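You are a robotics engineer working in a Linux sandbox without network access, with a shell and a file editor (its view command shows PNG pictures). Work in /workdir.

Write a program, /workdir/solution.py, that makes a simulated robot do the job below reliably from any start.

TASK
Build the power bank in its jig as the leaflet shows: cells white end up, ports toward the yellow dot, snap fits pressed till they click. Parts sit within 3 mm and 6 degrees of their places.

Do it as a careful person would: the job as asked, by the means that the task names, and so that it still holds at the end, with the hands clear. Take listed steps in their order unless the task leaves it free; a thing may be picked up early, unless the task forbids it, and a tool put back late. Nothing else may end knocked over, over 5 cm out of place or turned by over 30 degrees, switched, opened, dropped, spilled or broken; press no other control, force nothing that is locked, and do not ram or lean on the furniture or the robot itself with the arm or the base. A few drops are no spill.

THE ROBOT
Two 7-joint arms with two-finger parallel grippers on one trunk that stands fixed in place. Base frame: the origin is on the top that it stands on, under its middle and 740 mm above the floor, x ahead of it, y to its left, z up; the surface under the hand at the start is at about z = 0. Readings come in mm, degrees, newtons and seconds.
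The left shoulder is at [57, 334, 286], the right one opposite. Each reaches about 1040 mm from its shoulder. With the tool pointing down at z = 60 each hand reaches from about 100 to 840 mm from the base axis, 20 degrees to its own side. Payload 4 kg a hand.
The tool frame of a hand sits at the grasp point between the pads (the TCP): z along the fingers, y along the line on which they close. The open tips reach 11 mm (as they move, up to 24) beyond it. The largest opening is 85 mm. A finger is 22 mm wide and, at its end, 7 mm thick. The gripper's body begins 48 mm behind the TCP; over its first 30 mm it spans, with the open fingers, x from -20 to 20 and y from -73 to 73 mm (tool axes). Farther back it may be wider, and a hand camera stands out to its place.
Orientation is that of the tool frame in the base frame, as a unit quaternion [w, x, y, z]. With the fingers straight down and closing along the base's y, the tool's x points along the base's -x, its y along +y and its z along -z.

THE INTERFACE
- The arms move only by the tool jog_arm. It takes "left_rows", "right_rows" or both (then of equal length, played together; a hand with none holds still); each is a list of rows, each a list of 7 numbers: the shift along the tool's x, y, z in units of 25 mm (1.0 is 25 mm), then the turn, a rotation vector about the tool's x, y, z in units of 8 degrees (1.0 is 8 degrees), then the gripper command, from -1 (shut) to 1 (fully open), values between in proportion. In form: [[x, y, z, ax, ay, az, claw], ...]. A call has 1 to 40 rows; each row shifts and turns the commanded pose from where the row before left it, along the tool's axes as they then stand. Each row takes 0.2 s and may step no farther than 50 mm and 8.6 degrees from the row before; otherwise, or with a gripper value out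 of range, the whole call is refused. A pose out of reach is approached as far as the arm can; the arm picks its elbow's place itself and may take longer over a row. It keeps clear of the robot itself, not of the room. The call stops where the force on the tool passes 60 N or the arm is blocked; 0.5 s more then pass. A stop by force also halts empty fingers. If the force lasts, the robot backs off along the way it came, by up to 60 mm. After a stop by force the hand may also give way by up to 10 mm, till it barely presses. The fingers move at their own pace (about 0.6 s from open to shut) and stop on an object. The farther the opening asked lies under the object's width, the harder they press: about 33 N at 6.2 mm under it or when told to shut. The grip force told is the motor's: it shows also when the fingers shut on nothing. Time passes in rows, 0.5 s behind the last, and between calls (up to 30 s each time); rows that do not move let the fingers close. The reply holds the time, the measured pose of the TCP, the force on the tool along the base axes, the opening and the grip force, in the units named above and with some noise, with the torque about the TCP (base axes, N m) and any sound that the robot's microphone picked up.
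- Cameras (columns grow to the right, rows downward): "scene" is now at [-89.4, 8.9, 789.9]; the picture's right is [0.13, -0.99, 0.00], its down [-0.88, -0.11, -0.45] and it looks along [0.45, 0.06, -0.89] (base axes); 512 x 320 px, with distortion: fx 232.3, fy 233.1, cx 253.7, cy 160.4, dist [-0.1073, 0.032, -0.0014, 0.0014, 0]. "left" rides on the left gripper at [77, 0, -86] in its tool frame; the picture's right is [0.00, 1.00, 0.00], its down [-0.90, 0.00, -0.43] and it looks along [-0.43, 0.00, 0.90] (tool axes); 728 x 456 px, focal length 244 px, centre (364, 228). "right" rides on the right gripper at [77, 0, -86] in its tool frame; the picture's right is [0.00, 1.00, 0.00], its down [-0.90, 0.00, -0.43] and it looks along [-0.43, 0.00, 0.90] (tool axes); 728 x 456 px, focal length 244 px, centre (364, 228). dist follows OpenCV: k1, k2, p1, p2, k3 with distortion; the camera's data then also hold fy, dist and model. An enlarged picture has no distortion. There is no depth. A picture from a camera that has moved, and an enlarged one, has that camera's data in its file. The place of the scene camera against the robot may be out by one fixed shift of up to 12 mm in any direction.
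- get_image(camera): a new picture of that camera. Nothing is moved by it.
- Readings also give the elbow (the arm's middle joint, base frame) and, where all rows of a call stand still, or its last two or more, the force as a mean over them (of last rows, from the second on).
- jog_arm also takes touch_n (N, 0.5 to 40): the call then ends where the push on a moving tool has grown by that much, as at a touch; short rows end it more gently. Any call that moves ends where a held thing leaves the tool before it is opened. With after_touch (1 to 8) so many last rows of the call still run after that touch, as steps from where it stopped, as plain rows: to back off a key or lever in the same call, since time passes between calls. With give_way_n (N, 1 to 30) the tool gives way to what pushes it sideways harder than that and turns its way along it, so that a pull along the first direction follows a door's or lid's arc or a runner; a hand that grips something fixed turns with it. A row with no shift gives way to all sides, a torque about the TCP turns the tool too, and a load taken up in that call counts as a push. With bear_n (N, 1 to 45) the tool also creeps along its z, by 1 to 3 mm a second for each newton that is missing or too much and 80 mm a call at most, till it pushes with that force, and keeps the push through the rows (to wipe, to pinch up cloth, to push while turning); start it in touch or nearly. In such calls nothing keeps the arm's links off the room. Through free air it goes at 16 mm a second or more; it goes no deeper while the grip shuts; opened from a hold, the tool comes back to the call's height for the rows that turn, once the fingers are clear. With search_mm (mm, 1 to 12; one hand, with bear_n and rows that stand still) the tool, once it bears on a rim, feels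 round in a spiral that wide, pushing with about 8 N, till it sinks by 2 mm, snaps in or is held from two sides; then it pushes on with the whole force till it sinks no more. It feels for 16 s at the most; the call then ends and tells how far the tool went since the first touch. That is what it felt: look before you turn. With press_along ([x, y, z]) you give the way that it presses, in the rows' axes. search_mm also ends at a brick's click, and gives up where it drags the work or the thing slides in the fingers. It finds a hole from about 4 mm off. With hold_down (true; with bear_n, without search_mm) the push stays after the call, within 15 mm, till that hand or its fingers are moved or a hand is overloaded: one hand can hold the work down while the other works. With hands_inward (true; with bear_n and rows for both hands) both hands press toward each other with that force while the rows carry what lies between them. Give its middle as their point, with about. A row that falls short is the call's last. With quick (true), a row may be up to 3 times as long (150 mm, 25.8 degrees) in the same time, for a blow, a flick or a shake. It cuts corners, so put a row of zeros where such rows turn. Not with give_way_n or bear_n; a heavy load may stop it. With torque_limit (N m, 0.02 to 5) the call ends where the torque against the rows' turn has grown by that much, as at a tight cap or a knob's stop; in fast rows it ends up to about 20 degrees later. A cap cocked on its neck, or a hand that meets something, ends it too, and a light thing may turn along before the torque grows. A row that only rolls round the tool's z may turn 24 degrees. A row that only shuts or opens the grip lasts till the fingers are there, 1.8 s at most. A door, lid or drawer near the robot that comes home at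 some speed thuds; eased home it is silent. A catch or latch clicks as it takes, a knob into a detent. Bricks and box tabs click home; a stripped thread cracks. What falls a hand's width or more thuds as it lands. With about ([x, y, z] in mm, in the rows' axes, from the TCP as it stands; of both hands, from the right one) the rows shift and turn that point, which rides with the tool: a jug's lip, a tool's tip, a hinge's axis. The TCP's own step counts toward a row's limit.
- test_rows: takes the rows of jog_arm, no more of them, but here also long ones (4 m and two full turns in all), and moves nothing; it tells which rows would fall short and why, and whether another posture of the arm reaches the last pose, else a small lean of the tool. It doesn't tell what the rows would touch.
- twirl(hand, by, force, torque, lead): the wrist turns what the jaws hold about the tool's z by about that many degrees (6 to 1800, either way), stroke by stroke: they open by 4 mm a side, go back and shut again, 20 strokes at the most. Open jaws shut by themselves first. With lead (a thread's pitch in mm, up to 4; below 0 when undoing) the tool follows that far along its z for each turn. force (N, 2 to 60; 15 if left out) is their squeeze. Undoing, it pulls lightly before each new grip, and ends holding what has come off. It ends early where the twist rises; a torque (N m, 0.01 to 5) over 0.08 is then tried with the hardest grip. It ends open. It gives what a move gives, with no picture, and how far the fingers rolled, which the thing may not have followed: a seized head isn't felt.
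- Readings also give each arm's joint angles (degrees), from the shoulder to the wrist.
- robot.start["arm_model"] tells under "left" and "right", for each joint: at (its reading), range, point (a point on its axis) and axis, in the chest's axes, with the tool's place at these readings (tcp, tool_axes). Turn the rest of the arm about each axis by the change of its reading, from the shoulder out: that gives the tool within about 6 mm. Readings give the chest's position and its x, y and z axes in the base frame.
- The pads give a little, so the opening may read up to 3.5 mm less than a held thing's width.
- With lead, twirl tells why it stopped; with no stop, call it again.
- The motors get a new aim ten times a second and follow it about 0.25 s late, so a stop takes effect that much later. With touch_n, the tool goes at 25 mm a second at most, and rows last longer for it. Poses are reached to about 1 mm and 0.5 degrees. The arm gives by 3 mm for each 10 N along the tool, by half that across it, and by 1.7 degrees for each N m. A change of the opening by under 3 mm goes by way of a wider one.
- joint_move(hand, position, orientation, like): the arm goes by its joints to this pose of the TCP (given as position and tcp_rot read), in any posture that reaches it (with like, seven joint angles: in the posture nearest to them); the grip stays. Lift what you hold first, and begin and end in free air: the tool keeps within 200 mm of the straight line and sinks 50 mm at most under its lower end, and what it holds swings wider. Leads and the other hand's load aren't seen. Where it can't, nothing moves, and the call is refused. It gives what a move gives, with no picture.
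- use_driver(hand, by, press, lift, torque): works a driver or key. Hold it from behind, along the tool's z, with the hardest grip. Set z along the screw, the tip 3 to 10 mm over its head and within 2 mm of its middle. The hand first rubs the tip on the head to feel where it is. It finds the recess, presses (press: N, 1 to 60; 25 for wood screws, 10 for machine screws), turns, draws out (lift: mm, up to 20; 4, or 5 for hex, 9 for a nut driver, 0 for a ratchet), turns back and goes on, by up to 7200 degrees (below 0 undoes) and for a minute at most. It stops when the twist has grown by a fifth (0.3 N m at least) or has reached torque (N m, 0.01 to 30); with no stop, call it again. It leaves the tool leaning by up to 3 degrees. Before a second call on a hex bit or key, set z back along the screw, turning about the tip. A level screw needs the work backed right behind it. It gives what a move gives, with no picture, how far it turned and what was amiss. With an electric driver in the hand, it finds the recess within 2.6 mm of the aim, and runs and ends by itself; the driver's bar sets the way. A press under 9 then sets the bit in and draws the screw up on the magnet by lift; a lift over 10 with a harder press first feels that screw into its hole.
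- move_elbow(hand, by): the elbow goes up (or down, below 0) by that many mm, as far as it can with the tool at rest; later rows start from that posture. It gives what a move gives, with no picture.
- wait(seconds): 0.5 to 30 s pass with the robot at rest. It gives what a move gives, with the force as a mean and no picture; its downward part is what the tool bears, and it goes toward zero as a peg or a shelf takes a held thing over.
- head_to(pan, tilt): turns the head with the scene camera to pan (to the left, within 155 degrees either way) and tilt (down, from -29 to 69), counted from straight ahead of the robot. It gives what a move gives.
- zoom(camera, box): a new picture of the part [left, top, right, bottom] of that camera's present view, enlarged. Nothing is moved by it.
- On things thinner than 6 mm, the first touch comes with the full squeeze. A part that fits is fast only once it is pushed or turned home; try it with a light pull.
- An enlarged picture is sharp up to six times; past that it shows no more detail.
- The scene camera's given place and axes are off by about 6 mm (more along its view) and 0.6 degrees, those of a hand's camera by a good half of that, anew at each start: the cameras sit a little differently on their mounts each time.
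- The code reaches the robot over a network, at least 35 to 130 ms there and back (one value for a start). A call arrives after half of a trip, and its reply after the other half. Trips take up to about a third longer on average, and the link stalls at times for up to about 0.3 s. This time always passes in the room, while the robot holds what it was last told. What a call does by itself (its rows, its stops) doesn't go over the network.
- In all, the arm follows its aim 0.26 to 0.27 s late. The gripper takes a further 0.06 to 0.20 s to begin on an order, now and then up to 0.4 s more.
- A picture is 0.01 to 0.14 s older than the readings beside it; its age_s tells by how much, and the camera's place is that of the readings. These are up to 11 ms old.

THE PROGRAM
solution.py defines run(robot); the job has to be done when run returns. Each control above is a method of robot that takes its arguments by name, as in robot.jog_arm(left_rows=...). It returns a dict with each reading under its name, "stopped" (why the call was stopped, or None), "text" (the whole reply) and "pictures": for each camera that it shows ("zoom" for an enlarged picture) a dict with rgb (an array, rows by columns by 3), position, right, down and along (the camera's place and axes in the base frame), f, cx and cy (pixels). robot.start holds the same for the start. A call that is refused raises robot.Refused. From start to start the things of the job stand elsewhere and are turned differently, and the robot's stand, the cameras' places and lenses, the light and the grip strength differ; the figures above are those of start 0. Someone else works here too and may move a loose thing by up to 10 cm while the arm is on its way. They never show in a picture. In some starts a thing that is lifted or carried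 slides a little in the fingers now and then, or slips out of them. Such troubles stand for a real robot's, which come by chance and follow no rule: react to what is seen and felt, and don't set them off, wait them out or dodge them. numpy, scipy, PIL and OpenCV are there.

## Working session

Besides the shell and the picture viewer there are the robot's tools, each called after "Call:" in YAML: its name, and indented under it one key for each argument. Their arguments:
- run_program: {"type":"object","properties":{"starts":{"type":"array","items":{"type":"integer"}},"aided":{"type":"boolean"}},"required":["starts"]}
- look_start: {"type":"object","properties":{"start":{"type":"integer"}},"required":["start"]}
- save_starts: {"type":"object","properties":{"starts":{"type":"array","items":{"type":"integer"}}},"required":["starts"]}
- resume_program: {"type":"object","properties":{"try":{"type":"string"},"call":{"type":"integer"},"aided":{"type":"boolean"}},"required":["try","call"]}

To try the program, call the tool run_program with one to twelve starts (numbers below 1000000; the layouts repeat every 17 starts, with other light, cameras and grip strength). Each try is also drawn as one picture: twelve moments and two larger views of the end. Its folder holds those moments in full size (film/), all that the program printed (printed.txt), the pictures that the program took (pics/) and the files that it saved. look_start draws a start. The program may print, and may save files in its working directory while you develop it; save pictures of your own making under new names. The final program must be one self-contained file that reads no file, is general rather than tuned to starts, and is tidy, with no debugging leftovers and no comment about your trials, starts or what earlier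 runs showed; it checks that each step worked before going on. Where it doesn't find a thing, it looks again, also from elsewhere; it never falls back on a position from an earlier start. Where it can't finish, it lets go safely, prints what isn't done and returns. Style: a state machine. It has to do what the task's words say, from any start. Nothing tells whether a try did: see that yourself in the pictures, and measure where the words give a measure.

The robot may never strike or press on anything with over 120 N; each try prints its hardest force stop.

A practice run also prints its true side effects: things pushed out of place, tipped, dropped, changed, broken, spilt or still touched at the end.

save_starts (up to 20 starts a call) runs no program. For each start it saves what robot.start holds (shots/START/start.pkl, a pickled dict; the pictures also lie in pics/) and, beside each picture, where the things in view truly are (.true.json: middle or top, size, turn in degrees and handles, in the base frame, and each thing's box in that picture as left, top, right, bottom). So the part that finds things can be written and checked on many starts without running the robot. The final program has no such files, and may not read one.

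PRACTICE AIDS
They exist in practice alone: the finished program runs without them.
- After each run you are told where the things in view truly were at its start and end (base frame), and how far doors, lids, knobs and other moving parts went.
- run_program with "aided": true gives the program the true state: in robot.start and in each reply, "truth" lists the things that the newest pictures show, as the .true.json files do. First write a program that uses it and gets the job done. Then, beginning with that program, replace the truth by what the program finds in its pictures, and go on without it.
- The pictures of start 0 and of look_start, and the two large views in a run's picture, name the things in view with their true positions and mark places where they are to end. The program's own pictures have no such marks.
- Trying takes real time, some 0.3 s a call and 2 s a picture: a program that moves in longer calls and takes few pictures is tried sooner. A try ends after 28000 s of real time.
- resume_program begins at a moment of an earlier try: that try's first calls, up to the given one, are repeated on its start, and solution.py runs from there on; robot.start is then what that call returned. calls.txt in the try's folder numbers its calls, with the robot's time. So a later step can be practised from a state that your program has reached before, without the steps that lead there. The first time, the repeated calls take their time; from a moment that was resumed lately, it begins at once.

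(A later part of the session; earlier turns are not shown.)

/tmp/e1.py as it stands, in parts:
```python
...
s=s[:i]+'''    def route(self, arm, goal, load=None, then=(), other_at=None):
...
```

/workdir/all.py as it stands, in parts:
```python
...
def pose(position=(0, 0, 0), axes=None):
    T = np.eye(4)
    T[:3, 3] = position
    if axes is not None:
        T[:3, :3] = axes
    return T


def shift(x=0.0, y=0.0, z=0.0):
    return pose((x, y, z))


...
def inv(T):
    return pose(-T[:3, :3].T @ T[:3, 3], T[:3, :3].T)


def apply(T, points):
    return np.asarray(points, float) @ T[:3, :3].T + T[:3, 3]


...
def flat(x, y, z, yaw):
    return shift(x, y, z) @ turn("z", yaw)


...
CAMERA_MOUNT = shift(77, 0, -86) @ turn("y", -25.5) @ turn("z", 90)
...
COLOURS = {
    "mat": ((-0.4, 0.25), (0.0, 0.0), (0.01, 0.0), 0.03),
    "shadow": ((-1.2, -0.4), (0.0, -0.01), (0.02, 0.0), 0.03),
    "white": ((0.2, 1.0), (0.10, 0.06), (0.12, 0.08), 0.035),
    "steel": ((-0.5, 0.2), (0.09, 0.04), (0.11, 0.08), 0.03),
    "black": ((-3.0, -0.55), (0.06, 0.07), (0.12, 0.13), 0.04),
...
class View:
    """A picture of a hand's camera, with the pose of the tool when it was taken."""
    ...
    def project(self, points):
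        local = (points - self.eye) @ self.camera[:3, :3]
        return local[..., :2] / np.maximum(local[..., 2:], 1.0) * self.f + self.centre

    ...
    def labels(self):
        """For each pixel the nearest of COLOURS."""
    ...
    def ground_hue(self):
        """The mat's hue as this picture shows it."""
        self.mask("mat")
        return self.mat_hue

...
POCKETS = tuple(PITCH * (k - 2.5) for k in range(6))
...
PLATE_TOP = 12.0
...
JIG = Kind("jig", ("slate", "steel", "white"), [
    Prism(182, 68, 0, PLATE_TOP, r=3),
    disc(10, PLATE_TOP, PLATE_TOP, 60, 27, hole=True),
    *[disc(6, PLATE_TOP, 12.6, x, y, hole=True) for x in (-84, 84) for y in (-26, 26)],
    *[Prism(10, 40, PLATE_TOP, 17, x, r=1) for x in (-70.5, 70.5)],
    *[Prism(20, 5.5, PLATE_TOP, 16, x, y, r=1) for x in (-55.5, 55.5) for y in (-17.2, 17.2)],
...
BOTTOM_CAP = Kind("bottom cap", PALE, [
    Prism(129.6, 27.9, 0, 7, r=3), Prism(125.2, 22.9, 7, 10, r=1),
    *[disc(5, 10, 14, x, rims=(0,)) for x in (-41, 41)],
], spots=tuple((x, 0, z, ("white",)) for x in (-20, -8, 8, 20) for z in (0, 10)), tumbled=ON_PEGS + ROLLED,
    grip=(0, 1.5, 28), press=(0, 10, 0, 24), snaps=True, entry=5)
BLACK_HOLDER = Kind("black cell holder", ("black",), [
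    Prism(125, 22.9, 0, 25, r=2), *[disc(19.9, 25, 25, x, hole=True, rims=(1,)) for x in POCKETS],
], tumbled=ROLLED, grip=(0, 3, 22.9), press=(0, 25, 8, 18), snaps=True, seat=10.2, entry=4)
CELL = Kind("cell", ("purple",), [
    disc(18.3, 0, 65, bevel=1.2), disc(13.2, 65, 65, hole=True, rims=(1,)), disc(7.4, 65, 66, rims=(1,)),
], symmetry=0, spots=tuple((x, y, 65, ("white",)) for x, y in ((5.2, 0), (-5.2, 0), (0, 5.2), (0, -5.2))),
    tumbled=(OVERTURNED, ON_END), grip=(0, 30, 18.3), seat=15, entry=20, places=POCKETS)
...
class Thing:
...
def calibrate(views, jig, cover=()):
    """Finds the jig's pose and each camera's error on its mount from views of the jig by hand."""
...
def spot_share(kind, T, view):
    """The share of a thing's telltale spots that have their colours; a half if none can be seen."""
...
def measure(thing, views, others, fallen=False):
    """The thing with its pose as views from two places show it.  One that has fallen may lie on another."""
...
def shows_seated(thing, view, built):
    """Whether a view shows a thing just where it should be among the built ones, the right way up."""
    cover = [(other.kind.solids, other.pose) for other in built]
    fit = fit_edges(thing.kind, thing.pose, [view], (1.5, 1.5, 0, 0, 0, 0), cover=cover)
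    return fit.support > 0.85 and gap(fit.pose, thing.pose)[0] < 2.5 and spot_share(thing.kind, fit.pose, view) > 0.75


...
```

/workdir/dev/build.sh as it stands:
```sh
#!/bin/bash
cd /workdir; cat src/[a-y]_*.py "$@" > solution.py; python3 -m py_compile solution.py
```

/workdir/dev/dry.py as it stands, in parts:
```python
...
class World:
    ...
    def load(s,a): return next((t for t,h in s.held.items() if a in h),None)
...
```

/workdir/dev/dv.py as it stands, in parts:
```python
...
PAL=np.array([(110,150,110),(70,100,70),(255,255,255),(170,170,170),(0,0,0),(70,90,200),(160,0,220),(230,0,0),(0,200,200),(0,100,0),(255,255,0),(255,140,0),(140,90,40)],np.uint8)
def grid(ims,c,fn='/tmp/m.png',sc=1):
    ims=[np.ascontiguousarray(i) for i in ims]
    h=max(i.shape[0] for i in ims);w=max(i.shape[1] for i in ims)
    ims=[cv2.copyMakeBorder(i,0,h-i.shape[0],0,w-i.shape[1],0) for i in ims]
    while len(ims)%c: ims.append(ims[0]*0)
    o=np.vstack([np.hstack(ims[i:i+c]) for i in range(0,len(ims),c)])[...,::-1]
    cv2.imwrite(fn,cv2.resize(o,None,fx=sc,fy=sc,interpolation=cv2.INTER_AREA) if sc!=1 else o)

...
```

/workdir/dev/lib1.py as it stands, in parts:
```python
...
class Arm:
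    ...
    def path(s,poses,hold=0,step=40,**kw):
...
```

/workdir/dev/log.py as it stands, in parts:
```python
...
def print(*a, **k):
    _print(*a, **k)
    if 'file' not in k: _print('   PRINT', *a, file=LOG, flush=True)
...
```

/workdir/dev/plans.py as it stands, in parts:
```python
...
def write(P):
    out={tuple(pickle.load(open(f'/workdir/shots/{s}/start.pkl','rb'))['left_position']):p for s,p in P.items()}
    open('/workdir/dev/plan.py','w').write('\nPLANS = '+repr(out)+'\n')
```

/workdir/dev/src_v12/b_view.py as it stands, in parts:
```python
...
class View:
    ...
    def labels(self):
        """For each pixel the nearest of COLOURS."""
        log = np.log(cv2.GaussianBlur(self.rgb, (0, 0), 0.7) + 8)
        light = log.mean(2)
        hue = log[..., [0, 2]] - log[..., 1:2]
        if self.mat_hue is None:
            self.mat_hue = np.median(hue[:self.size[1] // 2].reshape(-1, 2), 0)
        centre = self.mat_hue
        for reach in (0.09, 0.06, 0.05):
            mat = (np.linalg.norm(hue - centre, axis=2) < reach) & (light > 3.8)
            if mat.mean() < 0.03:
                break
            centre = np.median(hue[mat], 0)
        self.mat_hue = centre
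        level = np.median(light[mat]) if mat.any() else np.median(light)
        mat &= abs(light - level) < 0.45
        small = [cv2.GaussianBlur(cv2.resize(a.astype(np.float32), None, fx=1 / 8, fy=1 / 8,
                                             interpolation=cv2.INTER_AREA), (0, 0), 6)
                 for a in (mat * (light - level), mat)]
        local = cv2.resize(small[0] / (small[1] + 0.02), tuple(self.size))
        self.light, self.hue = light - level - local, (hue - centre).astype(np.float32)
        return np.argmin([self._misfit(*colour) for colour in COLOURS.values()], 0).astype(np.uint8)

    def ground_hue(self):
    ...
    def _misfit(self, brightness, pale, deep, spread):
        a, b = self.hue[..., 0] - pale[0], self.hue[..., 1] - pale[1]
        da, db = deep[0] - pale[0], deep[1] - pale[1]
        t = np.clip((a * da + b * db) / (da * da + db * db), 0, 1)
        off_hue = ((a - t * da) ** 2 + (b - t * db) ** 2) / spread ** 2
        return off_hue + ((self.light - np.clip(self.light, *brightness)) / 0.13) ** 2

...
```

View /workdir/runs/041_start184/film.png

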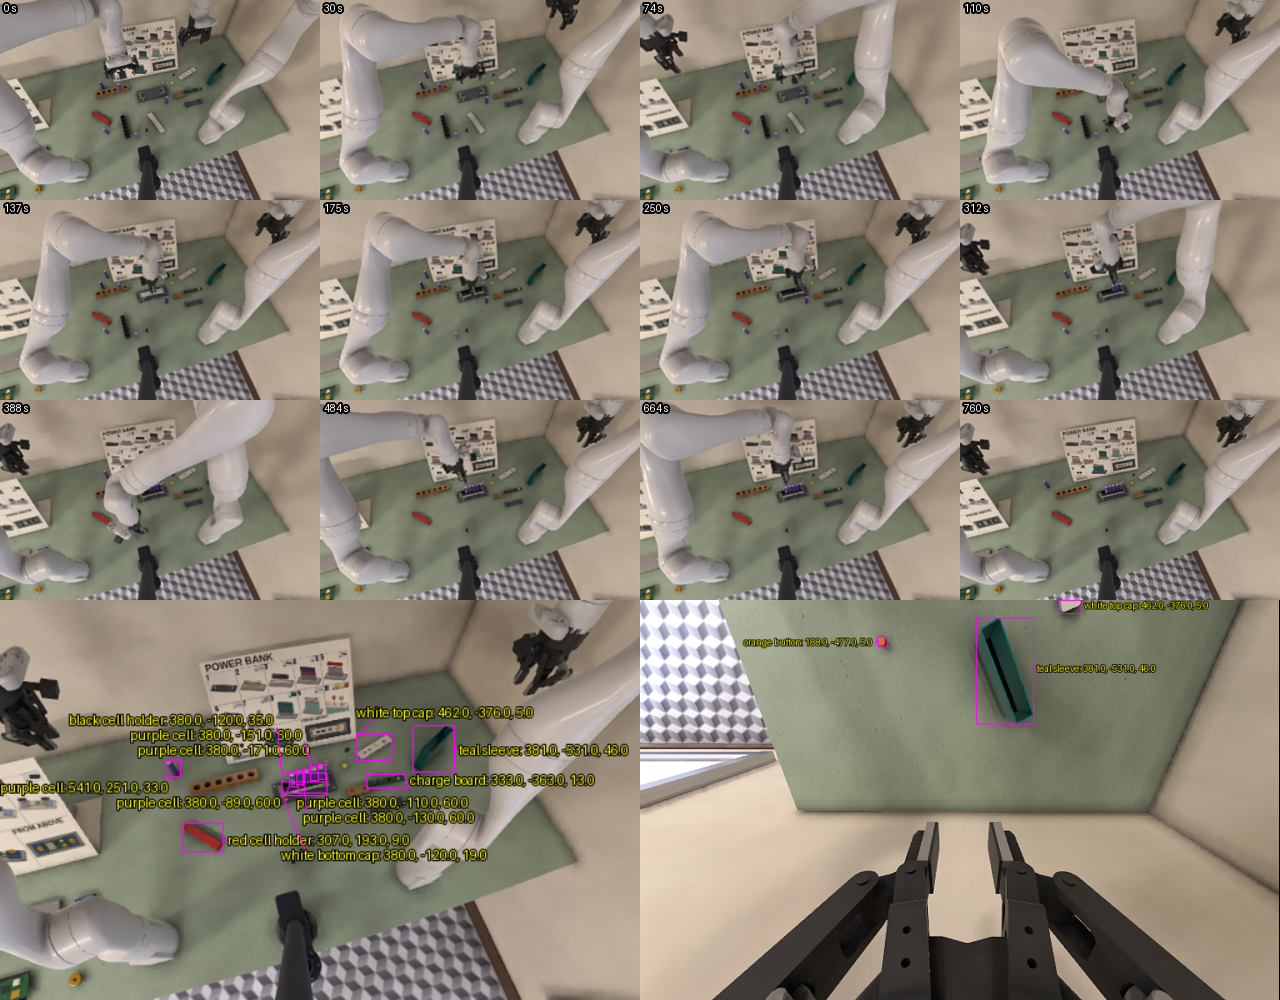

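```bash
cd /workdir/runs/041_start184; ls pics/*.png | tr '\n' ' ' | sed 's#pics/##g; s#_zoom.png##g'; echo; cat pics/273_zoom.json | head -c 900; echo; sed -n 262,300p calls.txt | cut -c1-160; python3 - <<'EOF'
import cv2,numpy as np
ims=[cv2.imread(f'pics/{k}_zoom.png') for k in (192,197,202,232,237,242,273,278,283,288)]
ims=[cv2.resize(i,(485,304)) for i in ims]
while len(ims)%3: ims.append(ims[0]*0)
cv2.imwrite('/tmp/m.png',np.vstack([np.hstack(ims[i:i+3]) for i in range(0,len(ims),3)]))
EOF
cat /workdir/dev/r.py
```

```text
000_left.png 000_right.png 000_scene.png 004 009 013 016 020 024 028 033 036 040 044 048 061 065 078 100 103 118 129 133 145 154 160 163 175 185 196 200 213 224 229 234 243 246 258 266 272 277 286 289 300 310 315 320 325 337 340 357 366 384 387 402 412 423 442 445 456 467 477 497 500 511 521 531 554 557 568 

262 398.6 s test_rows
263 399.7 s wait
264 399.7 s zoom
265 401.4 s jog_arm
266 402.2 s joint_move
267 405.6 s jog_arm
268 406.5 s joint_move
269 411.1 s jog_arm
270 412.3 s jog_arm
271 413.7 s jog_arm
272 414.8 s wait
273 414.9 s zoom
274 416.4 s jog_arm
275 417.6 s joint_move
276 418.5 s joint_move
277 419.6 s wait
278 419.7 s zoom
279 420.6 s joint_move
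280 421.9 s joint_move
281 422.7 s jog_arm
282 423.8 s wait
283 423.8 s zoom
284 425.4 s jog_arm
285 426.8 s joint_move
286 427.7 s joint_move
287 428.8 s wait
288 428.8 s zoom
289 431.8 s jog_arm
290 436.4 s joint_move
291 437.4 s joint_move
292 438.8 s jog_arm
293 439.7 s joint_move
294 440.6 s joint_move
295 442.5 s joint_move
296 442.6 s test_rows
297 443.4 s jog_arm
298 444.5 s wait
299 444.6 s zoom
300 445.9 s jog_arm
from dv import *
K={k.name:k for k in LEAFLET_STEPS+FIXTURES+(JIG,LEAFLET,PILLAR,TRUNK_FOOT)}
class Run:
    def __init__(s,name):
        f=glob.glob('/workdir/runs/*%s*/data.pkl'%name)[-1];s.V,s.C=pickle.load(open(f,'rb'))[:2]
        s.err={d['side']:d['err'] for d in s.V}
    def view(s,n):
        d=s.V[n];pic={**d['pic'],'rgb':cv2.imdecode(d['pic']['rgb'],1)}
        return View(pic,d['tcp'],d['w'],s.err[d['side']],d['hue'])
def things(l): return [Thing(K[n],T,sc,ex) for n,T,sc,ex in l]
class Fake:
    class Refused(Exception): pass
    n=0
    def test_rows(s,**k): Fake.n+=1;return {'text':'every row is in reach'}
def builder(R,case,layout):
    th=things(R.C[case][2]);V=[R.view(n) for n,d in enumerate(R.V) if d['state']=='survey' and d['tcp'][2]>350 and d['call']]
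    up=Bench.update;Bench.update=lambda *a:None;B=Bench(th[0],V);Bench.update=up
    rest=[t for t in th[5:] if t.kind is not PILLAR];B.built=[t for t in rest if t.score==1.0 and not t.examined];B.loose=[t for t in rest if t not in B.built]
    f=Fake();f.start=pickle.load(open(f'/workdir/shots/{layout}/start.pkl','rb'));b=Builder(f);b.bench=B;b.planner=Planner(B,b.arms);b.steps=b.steps[len(B.built):]
    for a in b.arms: put(a,b.planner.stations[a])
    return b
def put(a,T,q=None):
    a.aim=T;a.readings[a.side+'_joint angles']=a.posture(T) if q is None else q
    x,y,z,w=Rotation.from_matrix(T[:3,:3]).as_quat();a.readings[a.side+'_position']=T[:3,3];a.readings[a.side+'_tcp_rot']=[w,x,y,z]
def dls(a,q,goal,step=8):
    """min-norm prediction of a jog"""
    start=a.tool_at(q);n=int(max(gap(start,goal)[0]/step,1))+1;q=q.astype(float).copy()
    for k in range(1,n+1):
        T=blend(start,goal,k/n)
        for it in range(2):
            F=a.tool_at(q);err=lambda A,B:np.r_[B[:3,3]-A[:3,3],A[:3,:3]@rotvec(inv(A)@B)*5]
            J=np.array([err(F,a.tool_at(q+.1*e))*10 for e in np.eye(7)]).T
            q+=J.T@np.linalg.solve(J@J.T+1e-3*np.eye(6),err(F,T))
    return qcat: pics/273_zoom.json: No such file or directory
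[ WARN:0@0.011] global loadsave.cpp:275 findDecoder imread_('pics/192_zoom.png'): can't open/read file: check file path/integrity
[ WARN:0@0.011] global loadsave.cpp:275 findDecoder imread_('pics/197_zoom.png'): can't open/read file: check file path/integrity
[ WARN:0@0.011] global loadsave.cpp:275 findDecoder imread_('pics/202_zoom.png'): can't open/read file: check file path/integrity
[ WARN:0@0.011] global loadsave.cpp:275 findDecoder imread_('pics/232_zoom.png'): can't open/read file: check file path/integrity
[ WARN:0@0.011] global loadsave.cpp:275 findDecoder imread_('pics/237_zoom.png'): can't open/read file: check file path/integrity
[ WARN:0@0.011] global loadsave.cpp:275 findDecoder imread_('pics/242_zoom.png'): can't open/read file: check file path/integrity
[ WARN:0@0.011] global loadsave.cpp:275 findDecoder imread_('pics/273_zoom.png'): can't open/read file: check file path/integrity
[ WARN:0@0.011] global loadsave.cpp:275 findDecoder imread_('pics/278_zoom.png'): can't open/read file: check file path/integrity
[ WARN:0@0.011] global loadsave.cpp:275 findDecoder imread_('pics/283_zoom.png'): can't open/read file: check file path/integrity
[ WARN:0@0.011] global loadsave.cpp:275 findDecoder imread_('pics/288_zoom.png'): can't open/read file: check file path/integrity
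Traceback (most recent call last):
  File "<stdin>", line 3, in <module>
cv2.error: OpenCV(4.12.0) /io/opencv/modules/imgproc/src/resize.cpp:4208: error: (-215:Assertion failed) !ssize.empty() in function 'resize'
```

View /tmp/m.png

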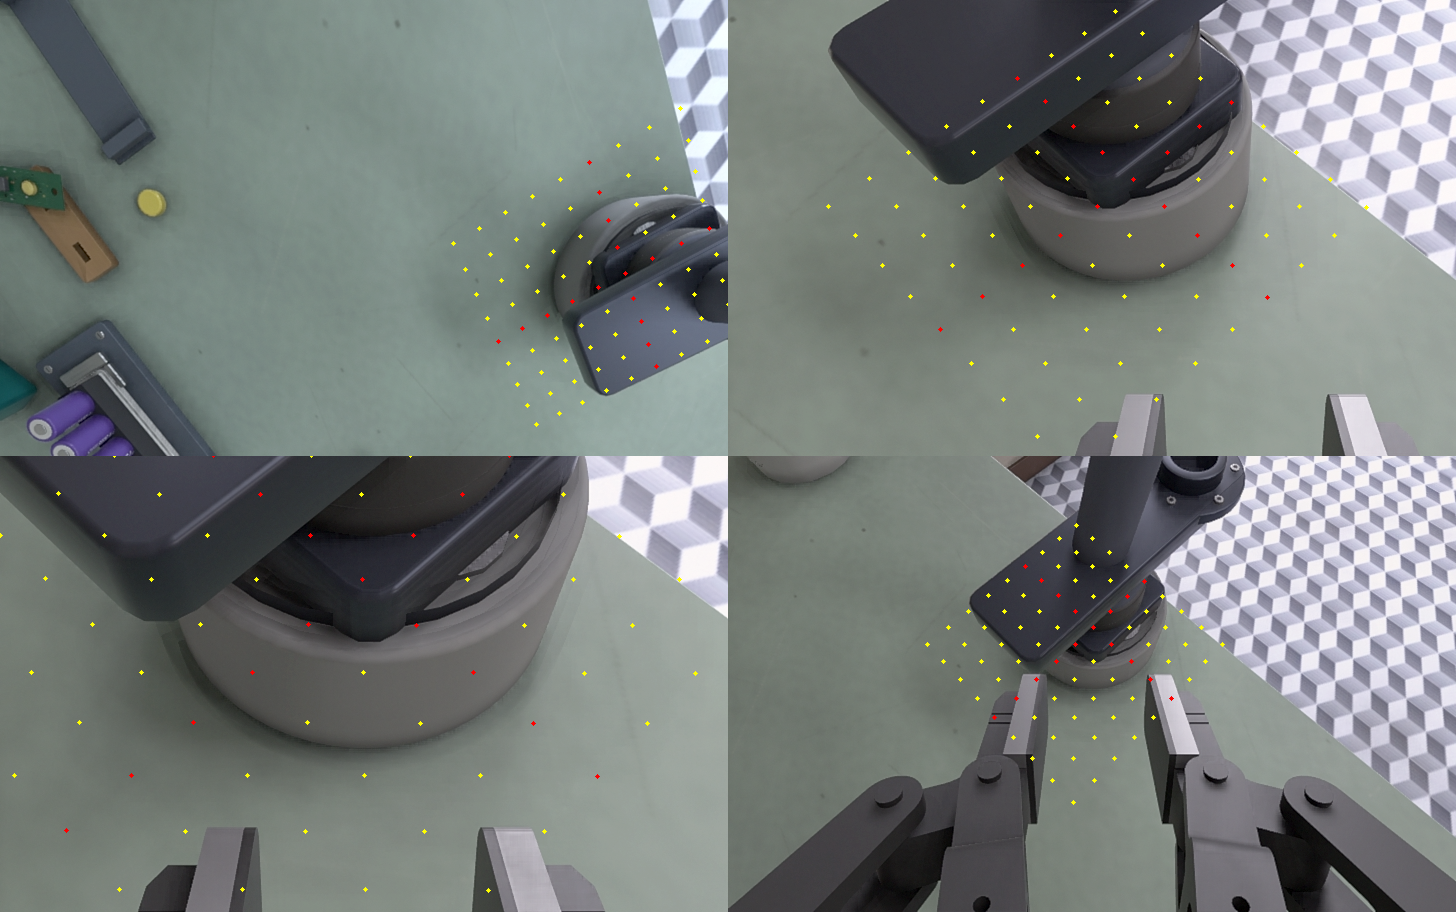

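```bash
cd /workdir/runs/041_start184; cat pics/310_zoom.json | tr -d ' \n' | head -c 900; echo; python3 - <<'EOF'
import cv2,numpy as np
ims=[cv2.imread(f'pics/{k}_zoom.png') for k in (224,229,234,266,272,277,310,315,320,325,337,340)]
ims=[cv2.resize(i,(485,304)) for i in ims]
cv2.imwrite('/tmp/m184.png',np.vstack([np.hstack(ims[i:i+3]) for i in range(0,len(ims),3)]))
EOF
```

```text
{"position":[379.7,-12.0,243.9],"right":[1.0,-0.003,-0.0007],"down":[-0.0023,-0.9036,0.4284],"along":[-0.002,-0.4283,-0.9036],"f":1464.6,"cx":337.3,"cy":271.8,"age_s":0.048}
```

View /tmp/m184.png

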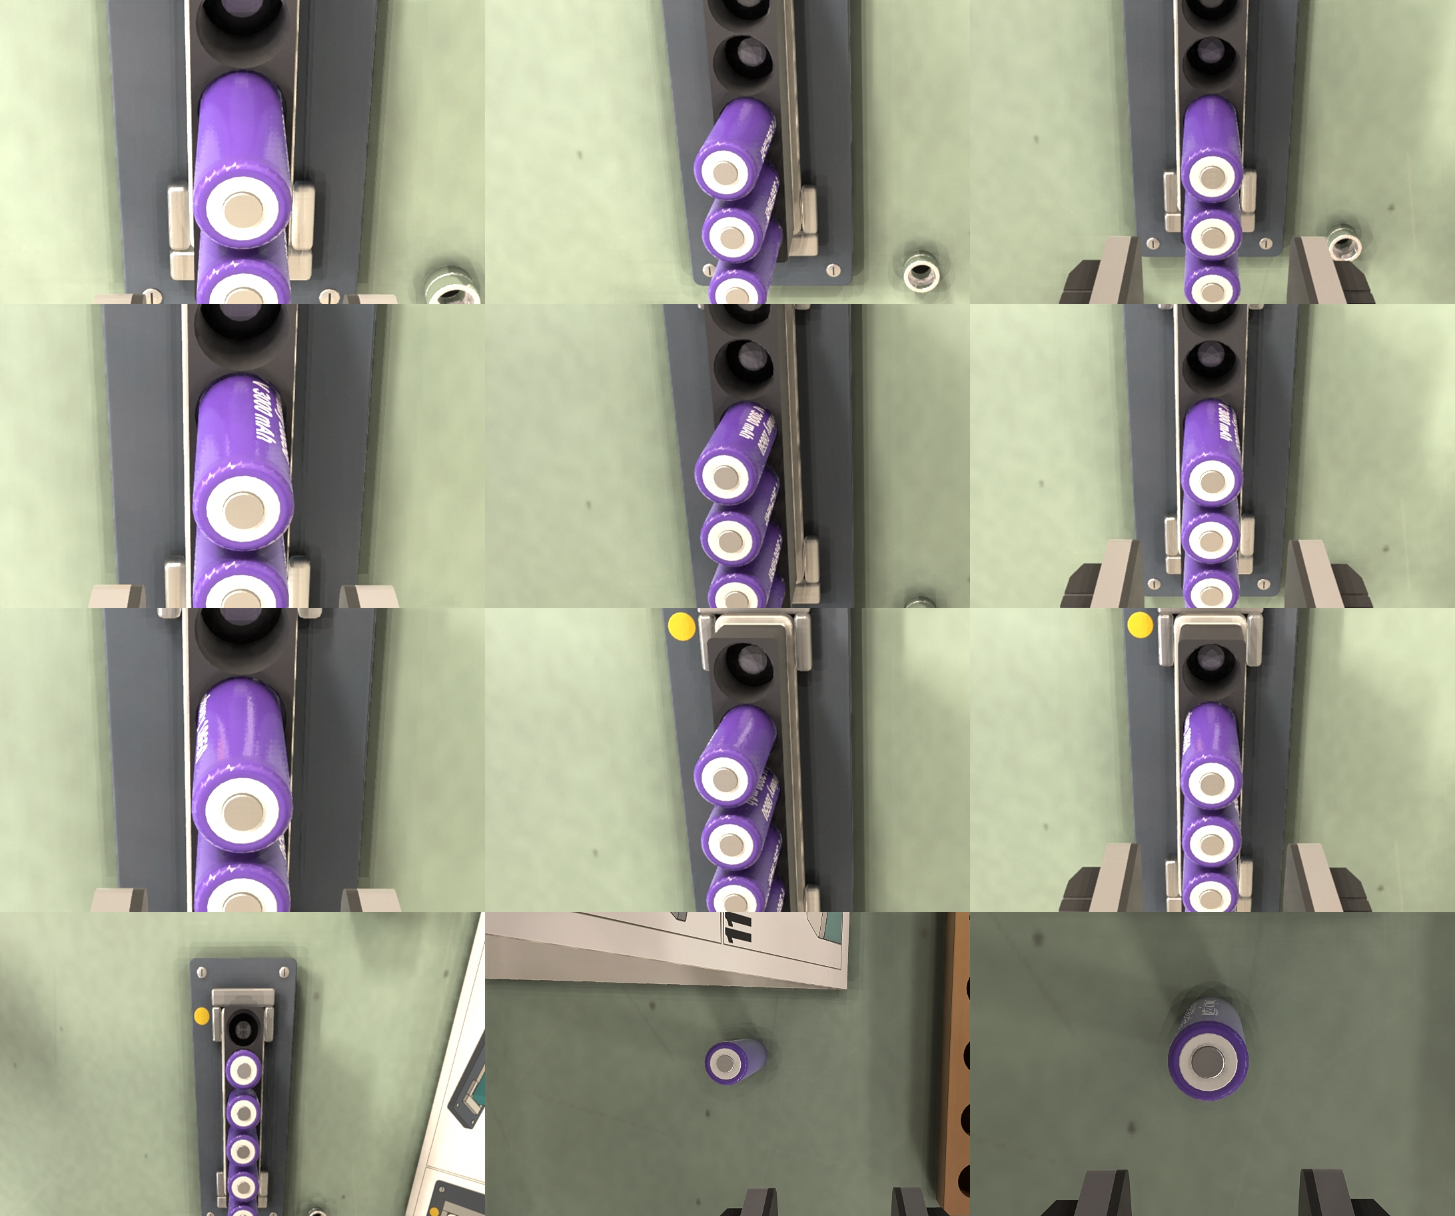

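```bash
cd /workdir/dev; cat > x.py <<'EOF'
from r import *
import json
D='/workdir/runs/041_start184/pics/'
def V(n,w=32,err=np.zeros(6),hue=None,D=D):
    j=json.load(open(D+'%03d_zoom.json'%n));j['rgb']=cv2.imread(D+'%03d_zoom.png'%n)[...,::-1]
    ax=np.stack([j['right'],j['down'],j['along']],1);T=pose(j['position'],ax)@inv(CAMERA_MOUNT)
    return View(j,T[:3,3],w,err,hue)
if __name__=='__main__':
    hue=V(9,85).ground_hue()
    jig=flat(380,-120,0,90)
    jig,errs,used,res=calibrate({'l':[V(n,85) for n in (16,20,24,28)],'r':[V(n,85) for n in (36,40,44,48)]},jig)
    print(jig[:3,3],errs,used,res)
    plate=jig@shift(z=PLATE_TOP)
    for k,ns in ((2,(224,229,234)),(3,(266,272,277)),(4,(310,315,320))):
        built=[Thing(K_,plate@shift(0,0,K_.seat)) for K_ in (BOTTOM_CAP,BLACK_HOLDER)]+[Thing(CELL,plate@shift(x,0,CELL.seat)) for x in POCKETS[:k]]
        seated=Thing(CELL,plate@shift(POCKETS[k],0,CELL.seat))
        vs=[V(n,32,errs['r'],hue) for n in ns]
        for v in vs:
            px=v.project(apply(seated.pose,[s[:3] for s in CELL.spots])).astype(int)
            print([list(COLOURS)[v.labels[b,a]] for a,b in px],v.rgb[px[0,1],px[0,0]],v.light[px[0,1],px[0,0]],v.hue[px[0,1],px[0,0]],spot_share(CELL,seated.pose,v))
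        t=measure(seated,vs[1:],[Thing(JIG,jig)]+built)
        print(k,shows_seated(seated,vs[0],built),t.score,apply(inv(seated.pose),t.middle),t.pose[2,2])
    grid([im for v in vs for im in (v.rgb.astype(np.uint8),PAL[v.labels])],2,'/tmp/l184.png',.7)
EOF
timeout 100 python3 x.py
```

```text
[ 379.41 -119.66    0.  ] {'l': array([ 1.87, -4.32, -3.26, -0.55, -0.59,  0.3 ]), 'r': array([-2.13, -1.47, -6.06, -0.62, -0.28, -0.06])} 4 0.27652462020163776
['slate', 'slate', 'slate', 'slate'] [254. 255. 255.] 0.2423047 [0.04 0.18] 0.1
['purple', 'purple', 'purple', 'purple'] [255. 255. 254.] 0.3258648 [0.04 0.17] 0.1
['purple', 'white', 'white', 'white'] [255. 255. 251.] 0.41056296 [0.04 0.17] 0.65
2 False 0.5651813879511715 [ 0.21 -0.05 34.19] 1.0
['purple', 'purple', 'purple', 'purple'] [255. 255. 255.] 0.2756421 [0.04 0.18] 0.15
['purple', 'white', 'white', 'white'] [255. 255. 255.] 0.45275575 [0.04 0.17] 0.75
['purple', 'purple', 'purple', 'purple'] [255. 255. 255.] 0.33156693 [0.04 0.18] 0.15
3 False 0.6176956540034487 [ 0.09 -0.18 33.85] 1.0
['purple', 'purple', 'purple', 'purple'] [255. 255. 255.] 0.3339874 [0.04 0.18] 0.15
['purple', 'purple', 'purple', 'purple'] [255. 255. 255.] 0.4048592 [0.04 0.17] 0.25
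['purple', 'purple', 'purple', 'purple'] [254. 254. 254.] 0.34507298 [0.04 0.18] 0.2
4 False 0.441078482293769 [ 0.46  0.07 33.86] 1.0
```

View /tmp/l184.png

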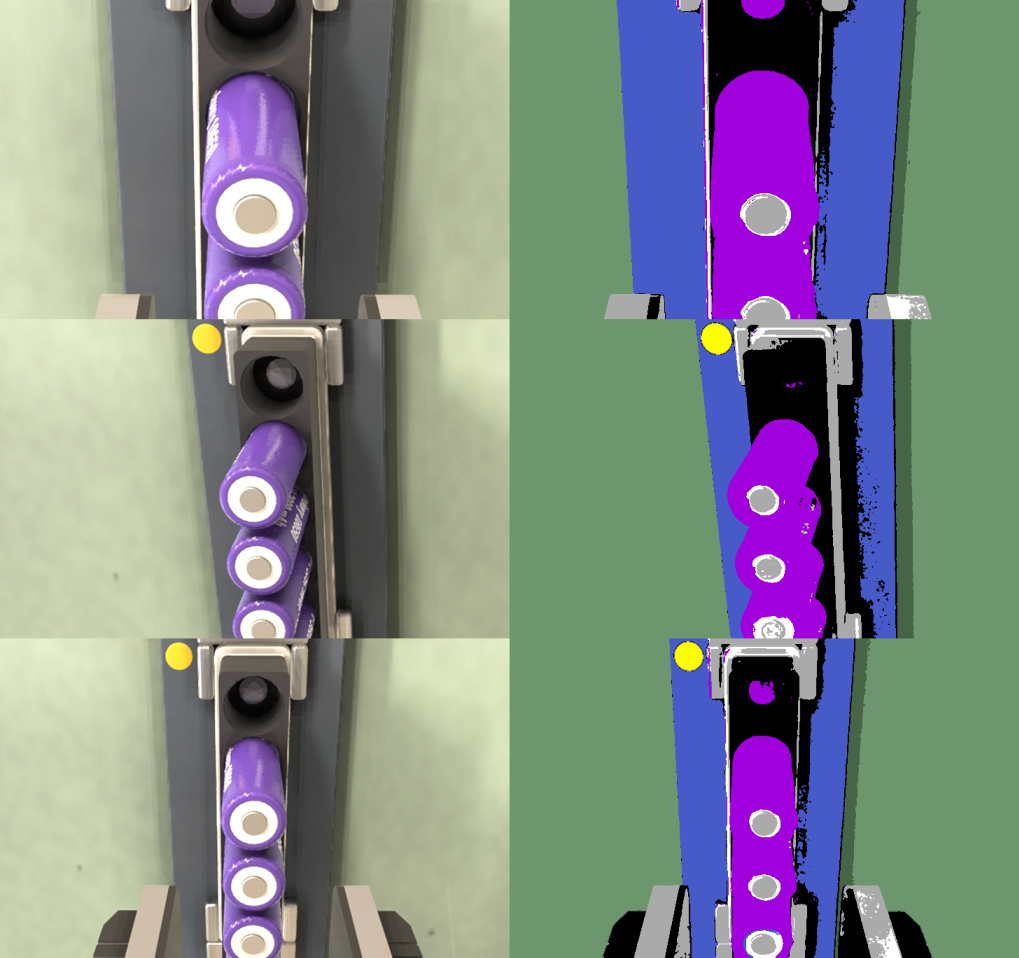

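```bash
cd /workdir; python3 - <<'EOF'
def sub(p,a,b):
    s=open(p).read(); assert s.count(a)==1,(p,a); open(p,'w').write(s.replace(a,b))
sub('src/b_view.py','''        """For each pixel the nearest of COLOURS."""
        log = np.log(cv2.GaussianBlur(self.rgb, (0, 0), 0.7) + 8)
''','''        """For each pixel the nearest of COLOURS.  An overexposed one has lost its hue, and counts as white."""
        smooth = cv2.GaussianBlur(self.rgb, (0, 0), 0.7)
        log = np.log(smooth + 8)
''')
sub('src/b_view.py','''        return np.argmin([self._misfit(*colour) for colour in COLOURS.values()], 0).astype(np.uint8)
''','''        nearest = np.argmin([self._misfit(*colour) for colour in COLOURS.values()], 0).astype(np.uint8)
        nearest[(smooth.min(2) > 235) & (self.light > 0.15)] = list(COLOURS).index("white")
        return nearest
''')
EOF
cd dev; timeout 100 python3 x.py | grep -v "^\["; cd ..; grep -c "refused" runs/0{36,37,38,39,40,41}_*/printed.txt | grep -v ":0"; cat dev/log.py | head -70
```

```text
2 True 0.7090094146775264 [ 0.21 -0.05 34.19] 1.0
3 True 0.7111294775227316 [ 0.09 -0.18 33.85] 1.0
4 True 0.7073324099967354 [ 0.46  0.07 33.86] 1.0
runs/037_start139/printed.txt:2
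runs/039_start156/printed.txt:2
runs/041_start173/printed.txt:2
runs/041_start178/printed.txt:1
runs/041_start180/printed.txt:2
runs/041_start181/printed.txt:4


# ---- development only
import pickle, time as _time, zlib, traceback
np.set_printoptions(precision=2, suppress=True, linewidth=200)
LOG = open('log.txt', 'w'); VIEWS = []; CUR = {}
def L(*a): print(*a, file=LOG, flush=True)
_print = print
def print(*a, **k):
    _print(*a, **k)
    if 'file' not in k: _print('   PRINT', *a, file=LOG, flush=True)
def _wrap(owner, name, after):
    old = owner[name] if isinstance(owner, dict) else getattr(owner, name)
    def new(*a, **k):
        t = _time.time(); r = old(*a, **k); after(r, _time.time() - t, *a, **k); return r
    if isinstance(owner, dict): owner[name] = new
    else: setattr(owner, name, new)
def _th(t): return '%s %s yaw %.1f tilt %.1f lvl %.1f s %.2f' % (t.kind.name, t.middle.round(1), heading(t.kind.lengthwise(t.pose)), np.degrees(np.arccos(np.clip(t.pose[2, 2], -1, 1))), t.level, t.score)
def _call(r, dt, arm, control, **k):
    CUR['n'] = CUR.get('n', 0) + 1
    if r.get('truth'): CUR['truth'] = r['truth']
    if control == 'test_rows':
        if 'every row is in reach' not in r['text']: L('     #%d test_rows' % CUR['n'], arm.side, r['text'][:230].replace('\n', ' '))
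        return
    opts = {a: b for a, b in k.items() if a in ('touch_n', 'bear_n', 'give_way_n', 'search_mm')}
    if control in ('jog_arm', 'joint_move', 'move_elbow') or r.get('heard'):
        rows = k.get(arm.side + '_rows', [])
        L('     #%d %.1f %s %s n=%d' % (CUR['n'], r.get('time', 0), arm.side[0], control[:5], len(rows)), opts or '', arm.now[:3, 3], 'w %.1f' % arm.width, 'F', arm.reading('force'), ('HEARD ' + str(r['heard'])) if r.get('heard') else '', (r['stopped'] or '')[:200], ('E', arm.reading('elbow').round().tolist(), arm.reading('joint angles').round().tolist()) if control == 'move_elbow' or r['stopped'] and not opts else ('Q', arm.joints.round().astype(int).tolist()) if control == 'joint_move' else '')
    if r.get('time', 0) > CUR.get('cap', 2200): raise SystemError('dev time cap')
_wrap(Arm, 'call', _call)
_c2 = Arm.call
def _call2(arm, control, **k):
    try: return _c2(arm, control, **k)
    except Trouble as t:
        L('     REFUSED', control, arm.side, 'at', arm.now[:3, 3], arm.joints.round().tolist(), {a: np.round(b, 2).tolist() for a, b in k.items() if a in ('position', 'orientation', 'like')}, t); raise
Arm.call = _call2
def _view(r, dt, arm, picture):
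    r.n = len(VIEWS)
    VIEWS.append(dict(side=arm.side, pic={**picture, 'rgb': cv2.imencode('.png', picture['rgb'])[1]}, tcp=arm.reading('position'), w=arm.width, err=arm.mount_error, hue=arm.mat_hue, state=CUR.get('state'), call=CUR.get('n'), truth=CUR.get('truth')))
    L('     view', r.n)
_wrap(Arm, 'view_of', _view)
CASES = []
def _dump(things): return [(t.kind.name, t.pose, t.score, t.examined) for t in things]
def _true(r):
    tr = sorted([t for t in CUR.get('truth') or [] if r.kind.name.split()[-2 if r.kind.name[-3:] in ('cap', 'der') else -1] in t['name'] and r.kind.name.split()[-1] in t['name']], key=lambda t: np.linalg.norm(t['centre'] - r.middle))[:1]
    return ''.join('TRUE %s yaw %s tilt %s' % (t['centre'], t.get('yaw'), t.get('tilt')) for t in tr)
def _measure(r, dt, thing, views, others, fallen=False):
    CASES.append(('measure', [v.n for v in views], _dump([thing]), _dump(others), _dump([r]), fallen)); L('   measure case', len(CASES) - 1, _th(thing), '->', _th(r), '%.1fs' % dt, _true(r))
_wrap(globals(), 'measure', _measure)
def _held(r, dt, kind, held, view):
    tr = [t for t in CUR.get('truth') or [] if kind.name.split()[-1] in t['name'] and np.linalg.norm(t['centre'] - apply(view.tool @ r.pose, kind.middle)) < 19]
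    for t in tr: L('   truly off', apply(inv(view.tool), t['centre']) - apply(r.pose, kind.middle), 'from grip', apply(inv(view.tool), t['centre']) - apply(held, kind.middle), 'tilt', t.get('tilt'))
    CASES.append(('held', [view.n], kind.name, held, r.pose)); D = inv(shift(z=16)) @ r.pose @ inv(held) @ shift(z=16)
    L('   held case', len(CASES) - 1, kind.name, 'moved', D[:3, 3], rotvec(D), 'support %.2f n %d %.1fs' % (r.support, r.count, dt))
_wrap(globals(), 'measure_held', _held)
_wrap(globals(), 'calibrate', lambda r, dt, *a: L('   calibrate', r[0][:3, 3], heading(r[0][:3, 0]), list(r[1].values()), r[2:], '%.1fs' % dt))
def _update(r, dt, bench, view, *a):
    new = [t for t in bench.loose if t not in CUR.get('loose', [])]; gone = [t for t in CUR.get('loose', []) if t not in bench.loose]
    CUR['loose'] = list(bench.loose); CASES.append(('update', [view.n], _dump(bench.others()), len(bench.built), [k.name for k in bench.fallen]))
    L('   update %.1fs' % dt, a[1:] or '', ''.join('\n      + ' + _th(t) + (' ' + _true(t) if t.kind in bench.fallen else '') for t in new), ''.join('\n      - ' + _th(t) for t in gone))
_wrap(Bench, 'update', _update)
def _state(name):
    old = getattr(Builder, name)
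    def new(self):
        CUR['state'] = name
        if self.bench: CUR['loose'] = list(self.bench.loose)
        L('%s %s t=%.0f real=%.0f cpu=%.0f' % (name.upper(), '%s@%d' % (self.kind.name, len(self.steps)) if self.steps else '', self.arms[0].readings['time'], _time.time() - CUR['t0'], _time.process_time()))
        r = old(self); g = self.grasp
        if name == 'choose' and g and r in (State.EXAMINE, State.TAKE):
            L('   grasp', g.arm.side, _th(g.thing), 'tool', g.tool[:3, 3], 'yaw %.0f lean %.0f open %.0f w %.1f detours %d cost %.0f' % (tool_yaw(g.tool), np.degrees(np.arcsin(g.tool[2, 0])), g.opening, g.width, g.detours, g.cost))
```

```bash
cd /workdir/dev; cat > x2.py <<'EOF'
import glob,cv2,numpy as np
from x import *
out=[]
for f in sorted(glob.glob('/workdir/runs/04[01]_*/pics/*_zoom.png')):
    im=cv2.imread(f,cv2.IMREAD_REDUCED_COLOR_2);out.append(((im.min(2)>235).mean(),f))
out.sort(reverse=True);print(len(out),sum(a>.002 for a,f in out))
ims=[];seen=set();tot={}
for a,f in out[:70]:
    d,n=f.rsplit('/',1);v=V(int(n.split('_')[0]),D=d+'/',hue=V(9,85,D=d+'/').ground_hue() if os.path.exists(d+'/009_zoom.png') else None)
    new=v.labels;old=np.argmin([v._misfit(*c) for c in COLOURS.values()],0);ch=new!=old
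    ims.append((ch.sum(),f,v.rgb.astype(np.uint8),old,new))
    for k in np.unique(old[ch]): tot[list(COLOURS)[k]]=tot.get(list(COLOURS)[k],0)+int((old[ch]==k).sum())
print(tot);ims.sort(key=lambda t:-t[0]);show=[]
for c,f,rgb,old,new in ims:
    d=f.split('/')[3]
    if d not in seen and len(seen)<4: seen.add(d);print(c,f);show+=[rgb,PAL[old],PAL[new]]
grid(show,3,'/tmp/l2.png',.6)
EOF
timeout 150 python3 x2.py
```

```text
1946 95
{'slate': 15378, 'purple': 82415, 'steel': 1, 'mat': 948}
17486 /workdir/runs/041_start184/pics/036_zoom.png
937 /workdir/runs/041_start182/pics/005_zoom.png
191 /workdir/runs/041_start173/pics/352_zoom.png
122 /workdir/runs/040_start164/pics/012_zoom.png
```

View /tmp/l2.png

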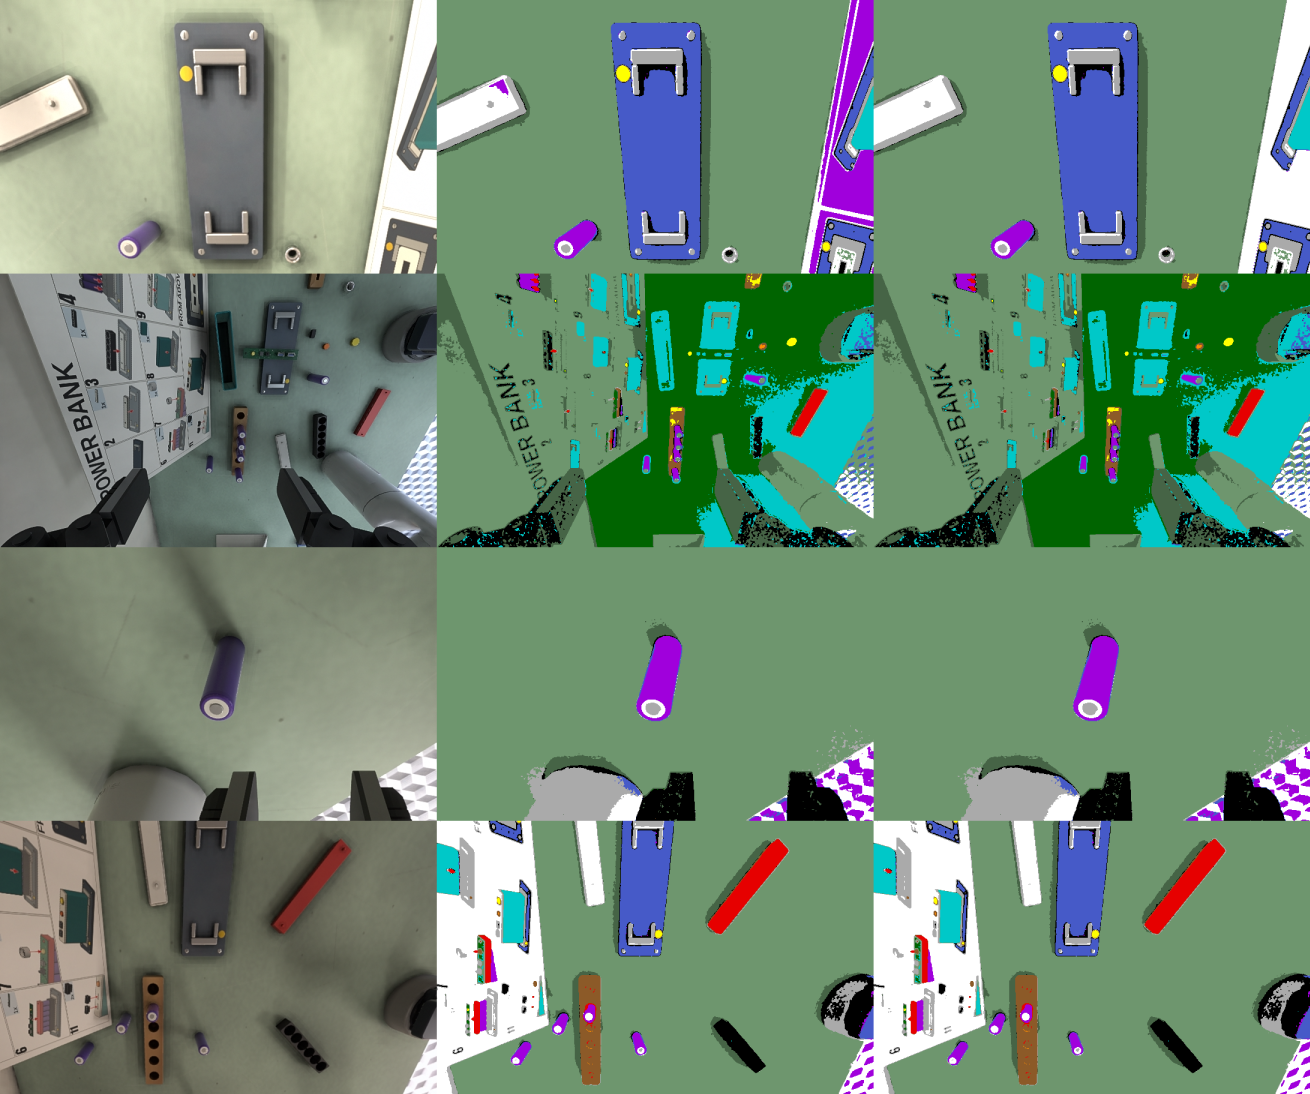

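```bash
cd /workdir; dev/build.sh dev/log.py
```

```text
(no output)
```

Call:
run_program:
  starts: [181,184]

```text
start 181: the program ran to its end; ended at 915 s after 660 calls; force stops 0; side effects: none; picture: runs/042_start181/film.png
truly, at the start (base frame, mm): purple cell middle [374.0, 226.0, 33.0], turned 106.0 degrees; purple cell middle [375.0, 64.0, 33.0], turned 118.0 degrees; purple cell middle [585.0, 84.0, 33.0], turned -146.0 degrees; purple cell middle [510.0, 28.0, 33.0], turned -102.0 degrees; purple cell middle [460.0, 6.0, 37.0], turned 122.0 degrees; purple cell middle [407.0, -320.0, 33.0], turned -170.0 degrees; red cell holder middle [231.0, -168.0, 9.0], turned 55.0 degrees; white bottom cap middle [459.0, -214.0, 7.0], turned -82.0 degrees; black cell holder middle [183.0, 78.0, 13.0], turned 136.0 degrees; charge board middle [368.0, -500.0, 7.0], turned 107.0 degrees; torch reflector middle [471.0, -312.0, 6.0], turned -150.0 degrees; teal sleeve middle [478.0, -423.0, 46.0], turned -93.0 degrees; white top cap middle [170.0, -455.0, 5.0], turned -81.0 degrees; orange button middle [284.0, -537.0, 5.0], turned -56.0 degrees; yellow torch lens middle [285.0, -268.0, 5.0], turned 64.0 degrees; dust stopper middle [316.0, -393.0, 7.0], turned -49.0 degrees
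truly, at the end (base frame, mm): purple cell middle [380.0, -119.0, 60.0], turned 61.0 degrees; purple cell middle [380.0, -221.0, 60.0], turned 141.0 degrees; purple cell middle [380.0, -139.0, 60.0], turned -146.0 degrees; purple cell middle [380.0, -180.0, 60.0], turned -60.0 degrees; purple cell middle [380.0, -201.0, 60.0], turned 144.0 degrees; purple cell middle [380.0, -160.0, 60.0], turned -103.0 degrees; white bottom cap middle [380.0, -170.0, 19.0], turned -90.0 degrees; charge board middle [380.0, -170.0, 104.0], turned -90.0 degrees; torch reflector middle [380.0, -210.0, 104.0], turned -128.0 degrees; teal sleeve middle [380.0, -170.0, 65.0], turned -90.0 degrees; white top cap middle [380.0, -170.0, 113.0], turned -90.0 degrees; orange button middle [380.0, -178.0, 118.0], turned 57.0 degrees; yellow torch lens middle [380.0, -210.0, 118.0], turned 42.0 degrees; dust stopper middle [380.0, -128.0, 119.0], turned 90.0 degrees; dust stopper middle [380.0, -150.0, 119.0], turned -90.0 degrees; board holder leaflet middle [429.0, 650.0, 133.0], turned -90.0 degrees
The fingers did not shut on the dust stopper.
DETOUR: joint_move was refused: it found no way there; nothing moved
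DETOUR: joint_move was refused: it found no way there; nothing moved
The power bank is built.

start 184: the program ran to its end; ended at 863 s after 618 calls; force stops 0; side effects: none; picture: runs/042_start184/film.png
truly, at the start (base frame, mm): purple cell middle [217.0, 170.0, 33.0], turned 131.0 degrees; purple cell middle [508.0, 158.0, 33.0], turned 19.0 degrees; purple cell middle [581.0, 122.0, 33.0], turned 19.0 degrees; purple cell middle [153.0, 20.0, 33.0], turned -55.0 degrees; purple cell middle [460.0, 56.0, 37.0], turned 122.0 degrees; purple cell middle [305.0, -186.0, 33.0], turned 24.0 degrees; red cell holder middle [307.0, 193.0, 9.0], turned -135.0 degrees; white bottom cap middle [202.0, -94.0, 7.0], turned 19.0 degrees; black cell holder middle [221.0, 70.0, 13.0], turned -177.0 degrees; charge board middle [333.0, -363.0, 13.0], turned -91.0 degrees; torch reflector middle [443.0, -208.0, 6.0], turned -55.0 degrees; teal sleeve middle [381.0, -531.0, 46.0], turned 118.0 degrees; white top cap middle [462.0, -376.0, 5.0], turned -70.0 degrees; yellow torch lens middle [420.0, -260.0, 5.0], turned 127.0 degrees; dust stopper middle [474.0, -286.0, 7.0], turned 116.0 degrees; power bank leaflet middle [618.0, -125.0, 133.0], turned -92.0 degrees
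truly, at the end (base frame, mm): purple cell middle [380.0, -110.0, 60.0], turned 131.0 degrees; purple cell middle [380.0, -172.0, 60.0], turned -26.0 degrees; purple cell middle [380.0, -69.0, 60.0], turned 19.0 degrees; purple cell middle [380.0, -151.0, 60.0], turned 77.0 degrees; purple cell middle [380.0, -130.0, 60.0], turned 69.0 degrees; red cell holder middle [380.0, -120.0, 92.0], turned 90.0 degrees; white bottom cap middle [380.0, -120.0, 19.0], turned 90.0 degrees; black cell holder middle [380.0, -120.0, 35.0], turned 90.0 degrees; charge board middle [380.0, -120.0, 104.0], turned -90.0 degrees; torch reflector middle [380.0, -160.0, 104.0], turned 35.0 degrees; teal sleeve middle [380.0, -120.0, 65.0], turned -90.0 degrees; white top cap middle [380.0, -120.0, 113.0], turned -90.0 degrees; orange button middle [380.0, -128.0, 118.0], turned -170.0 degrees; yellow torch lens middle [380.0, -160.0, 118.0], turned -165.0 degrees; dust stopper middle [380.0, -78.0, 119.0], turned 90.0 degrees; dust stopper middle [380.0, -100.0, 119.0], turned -90.0 degrees
The power bank is built.
```

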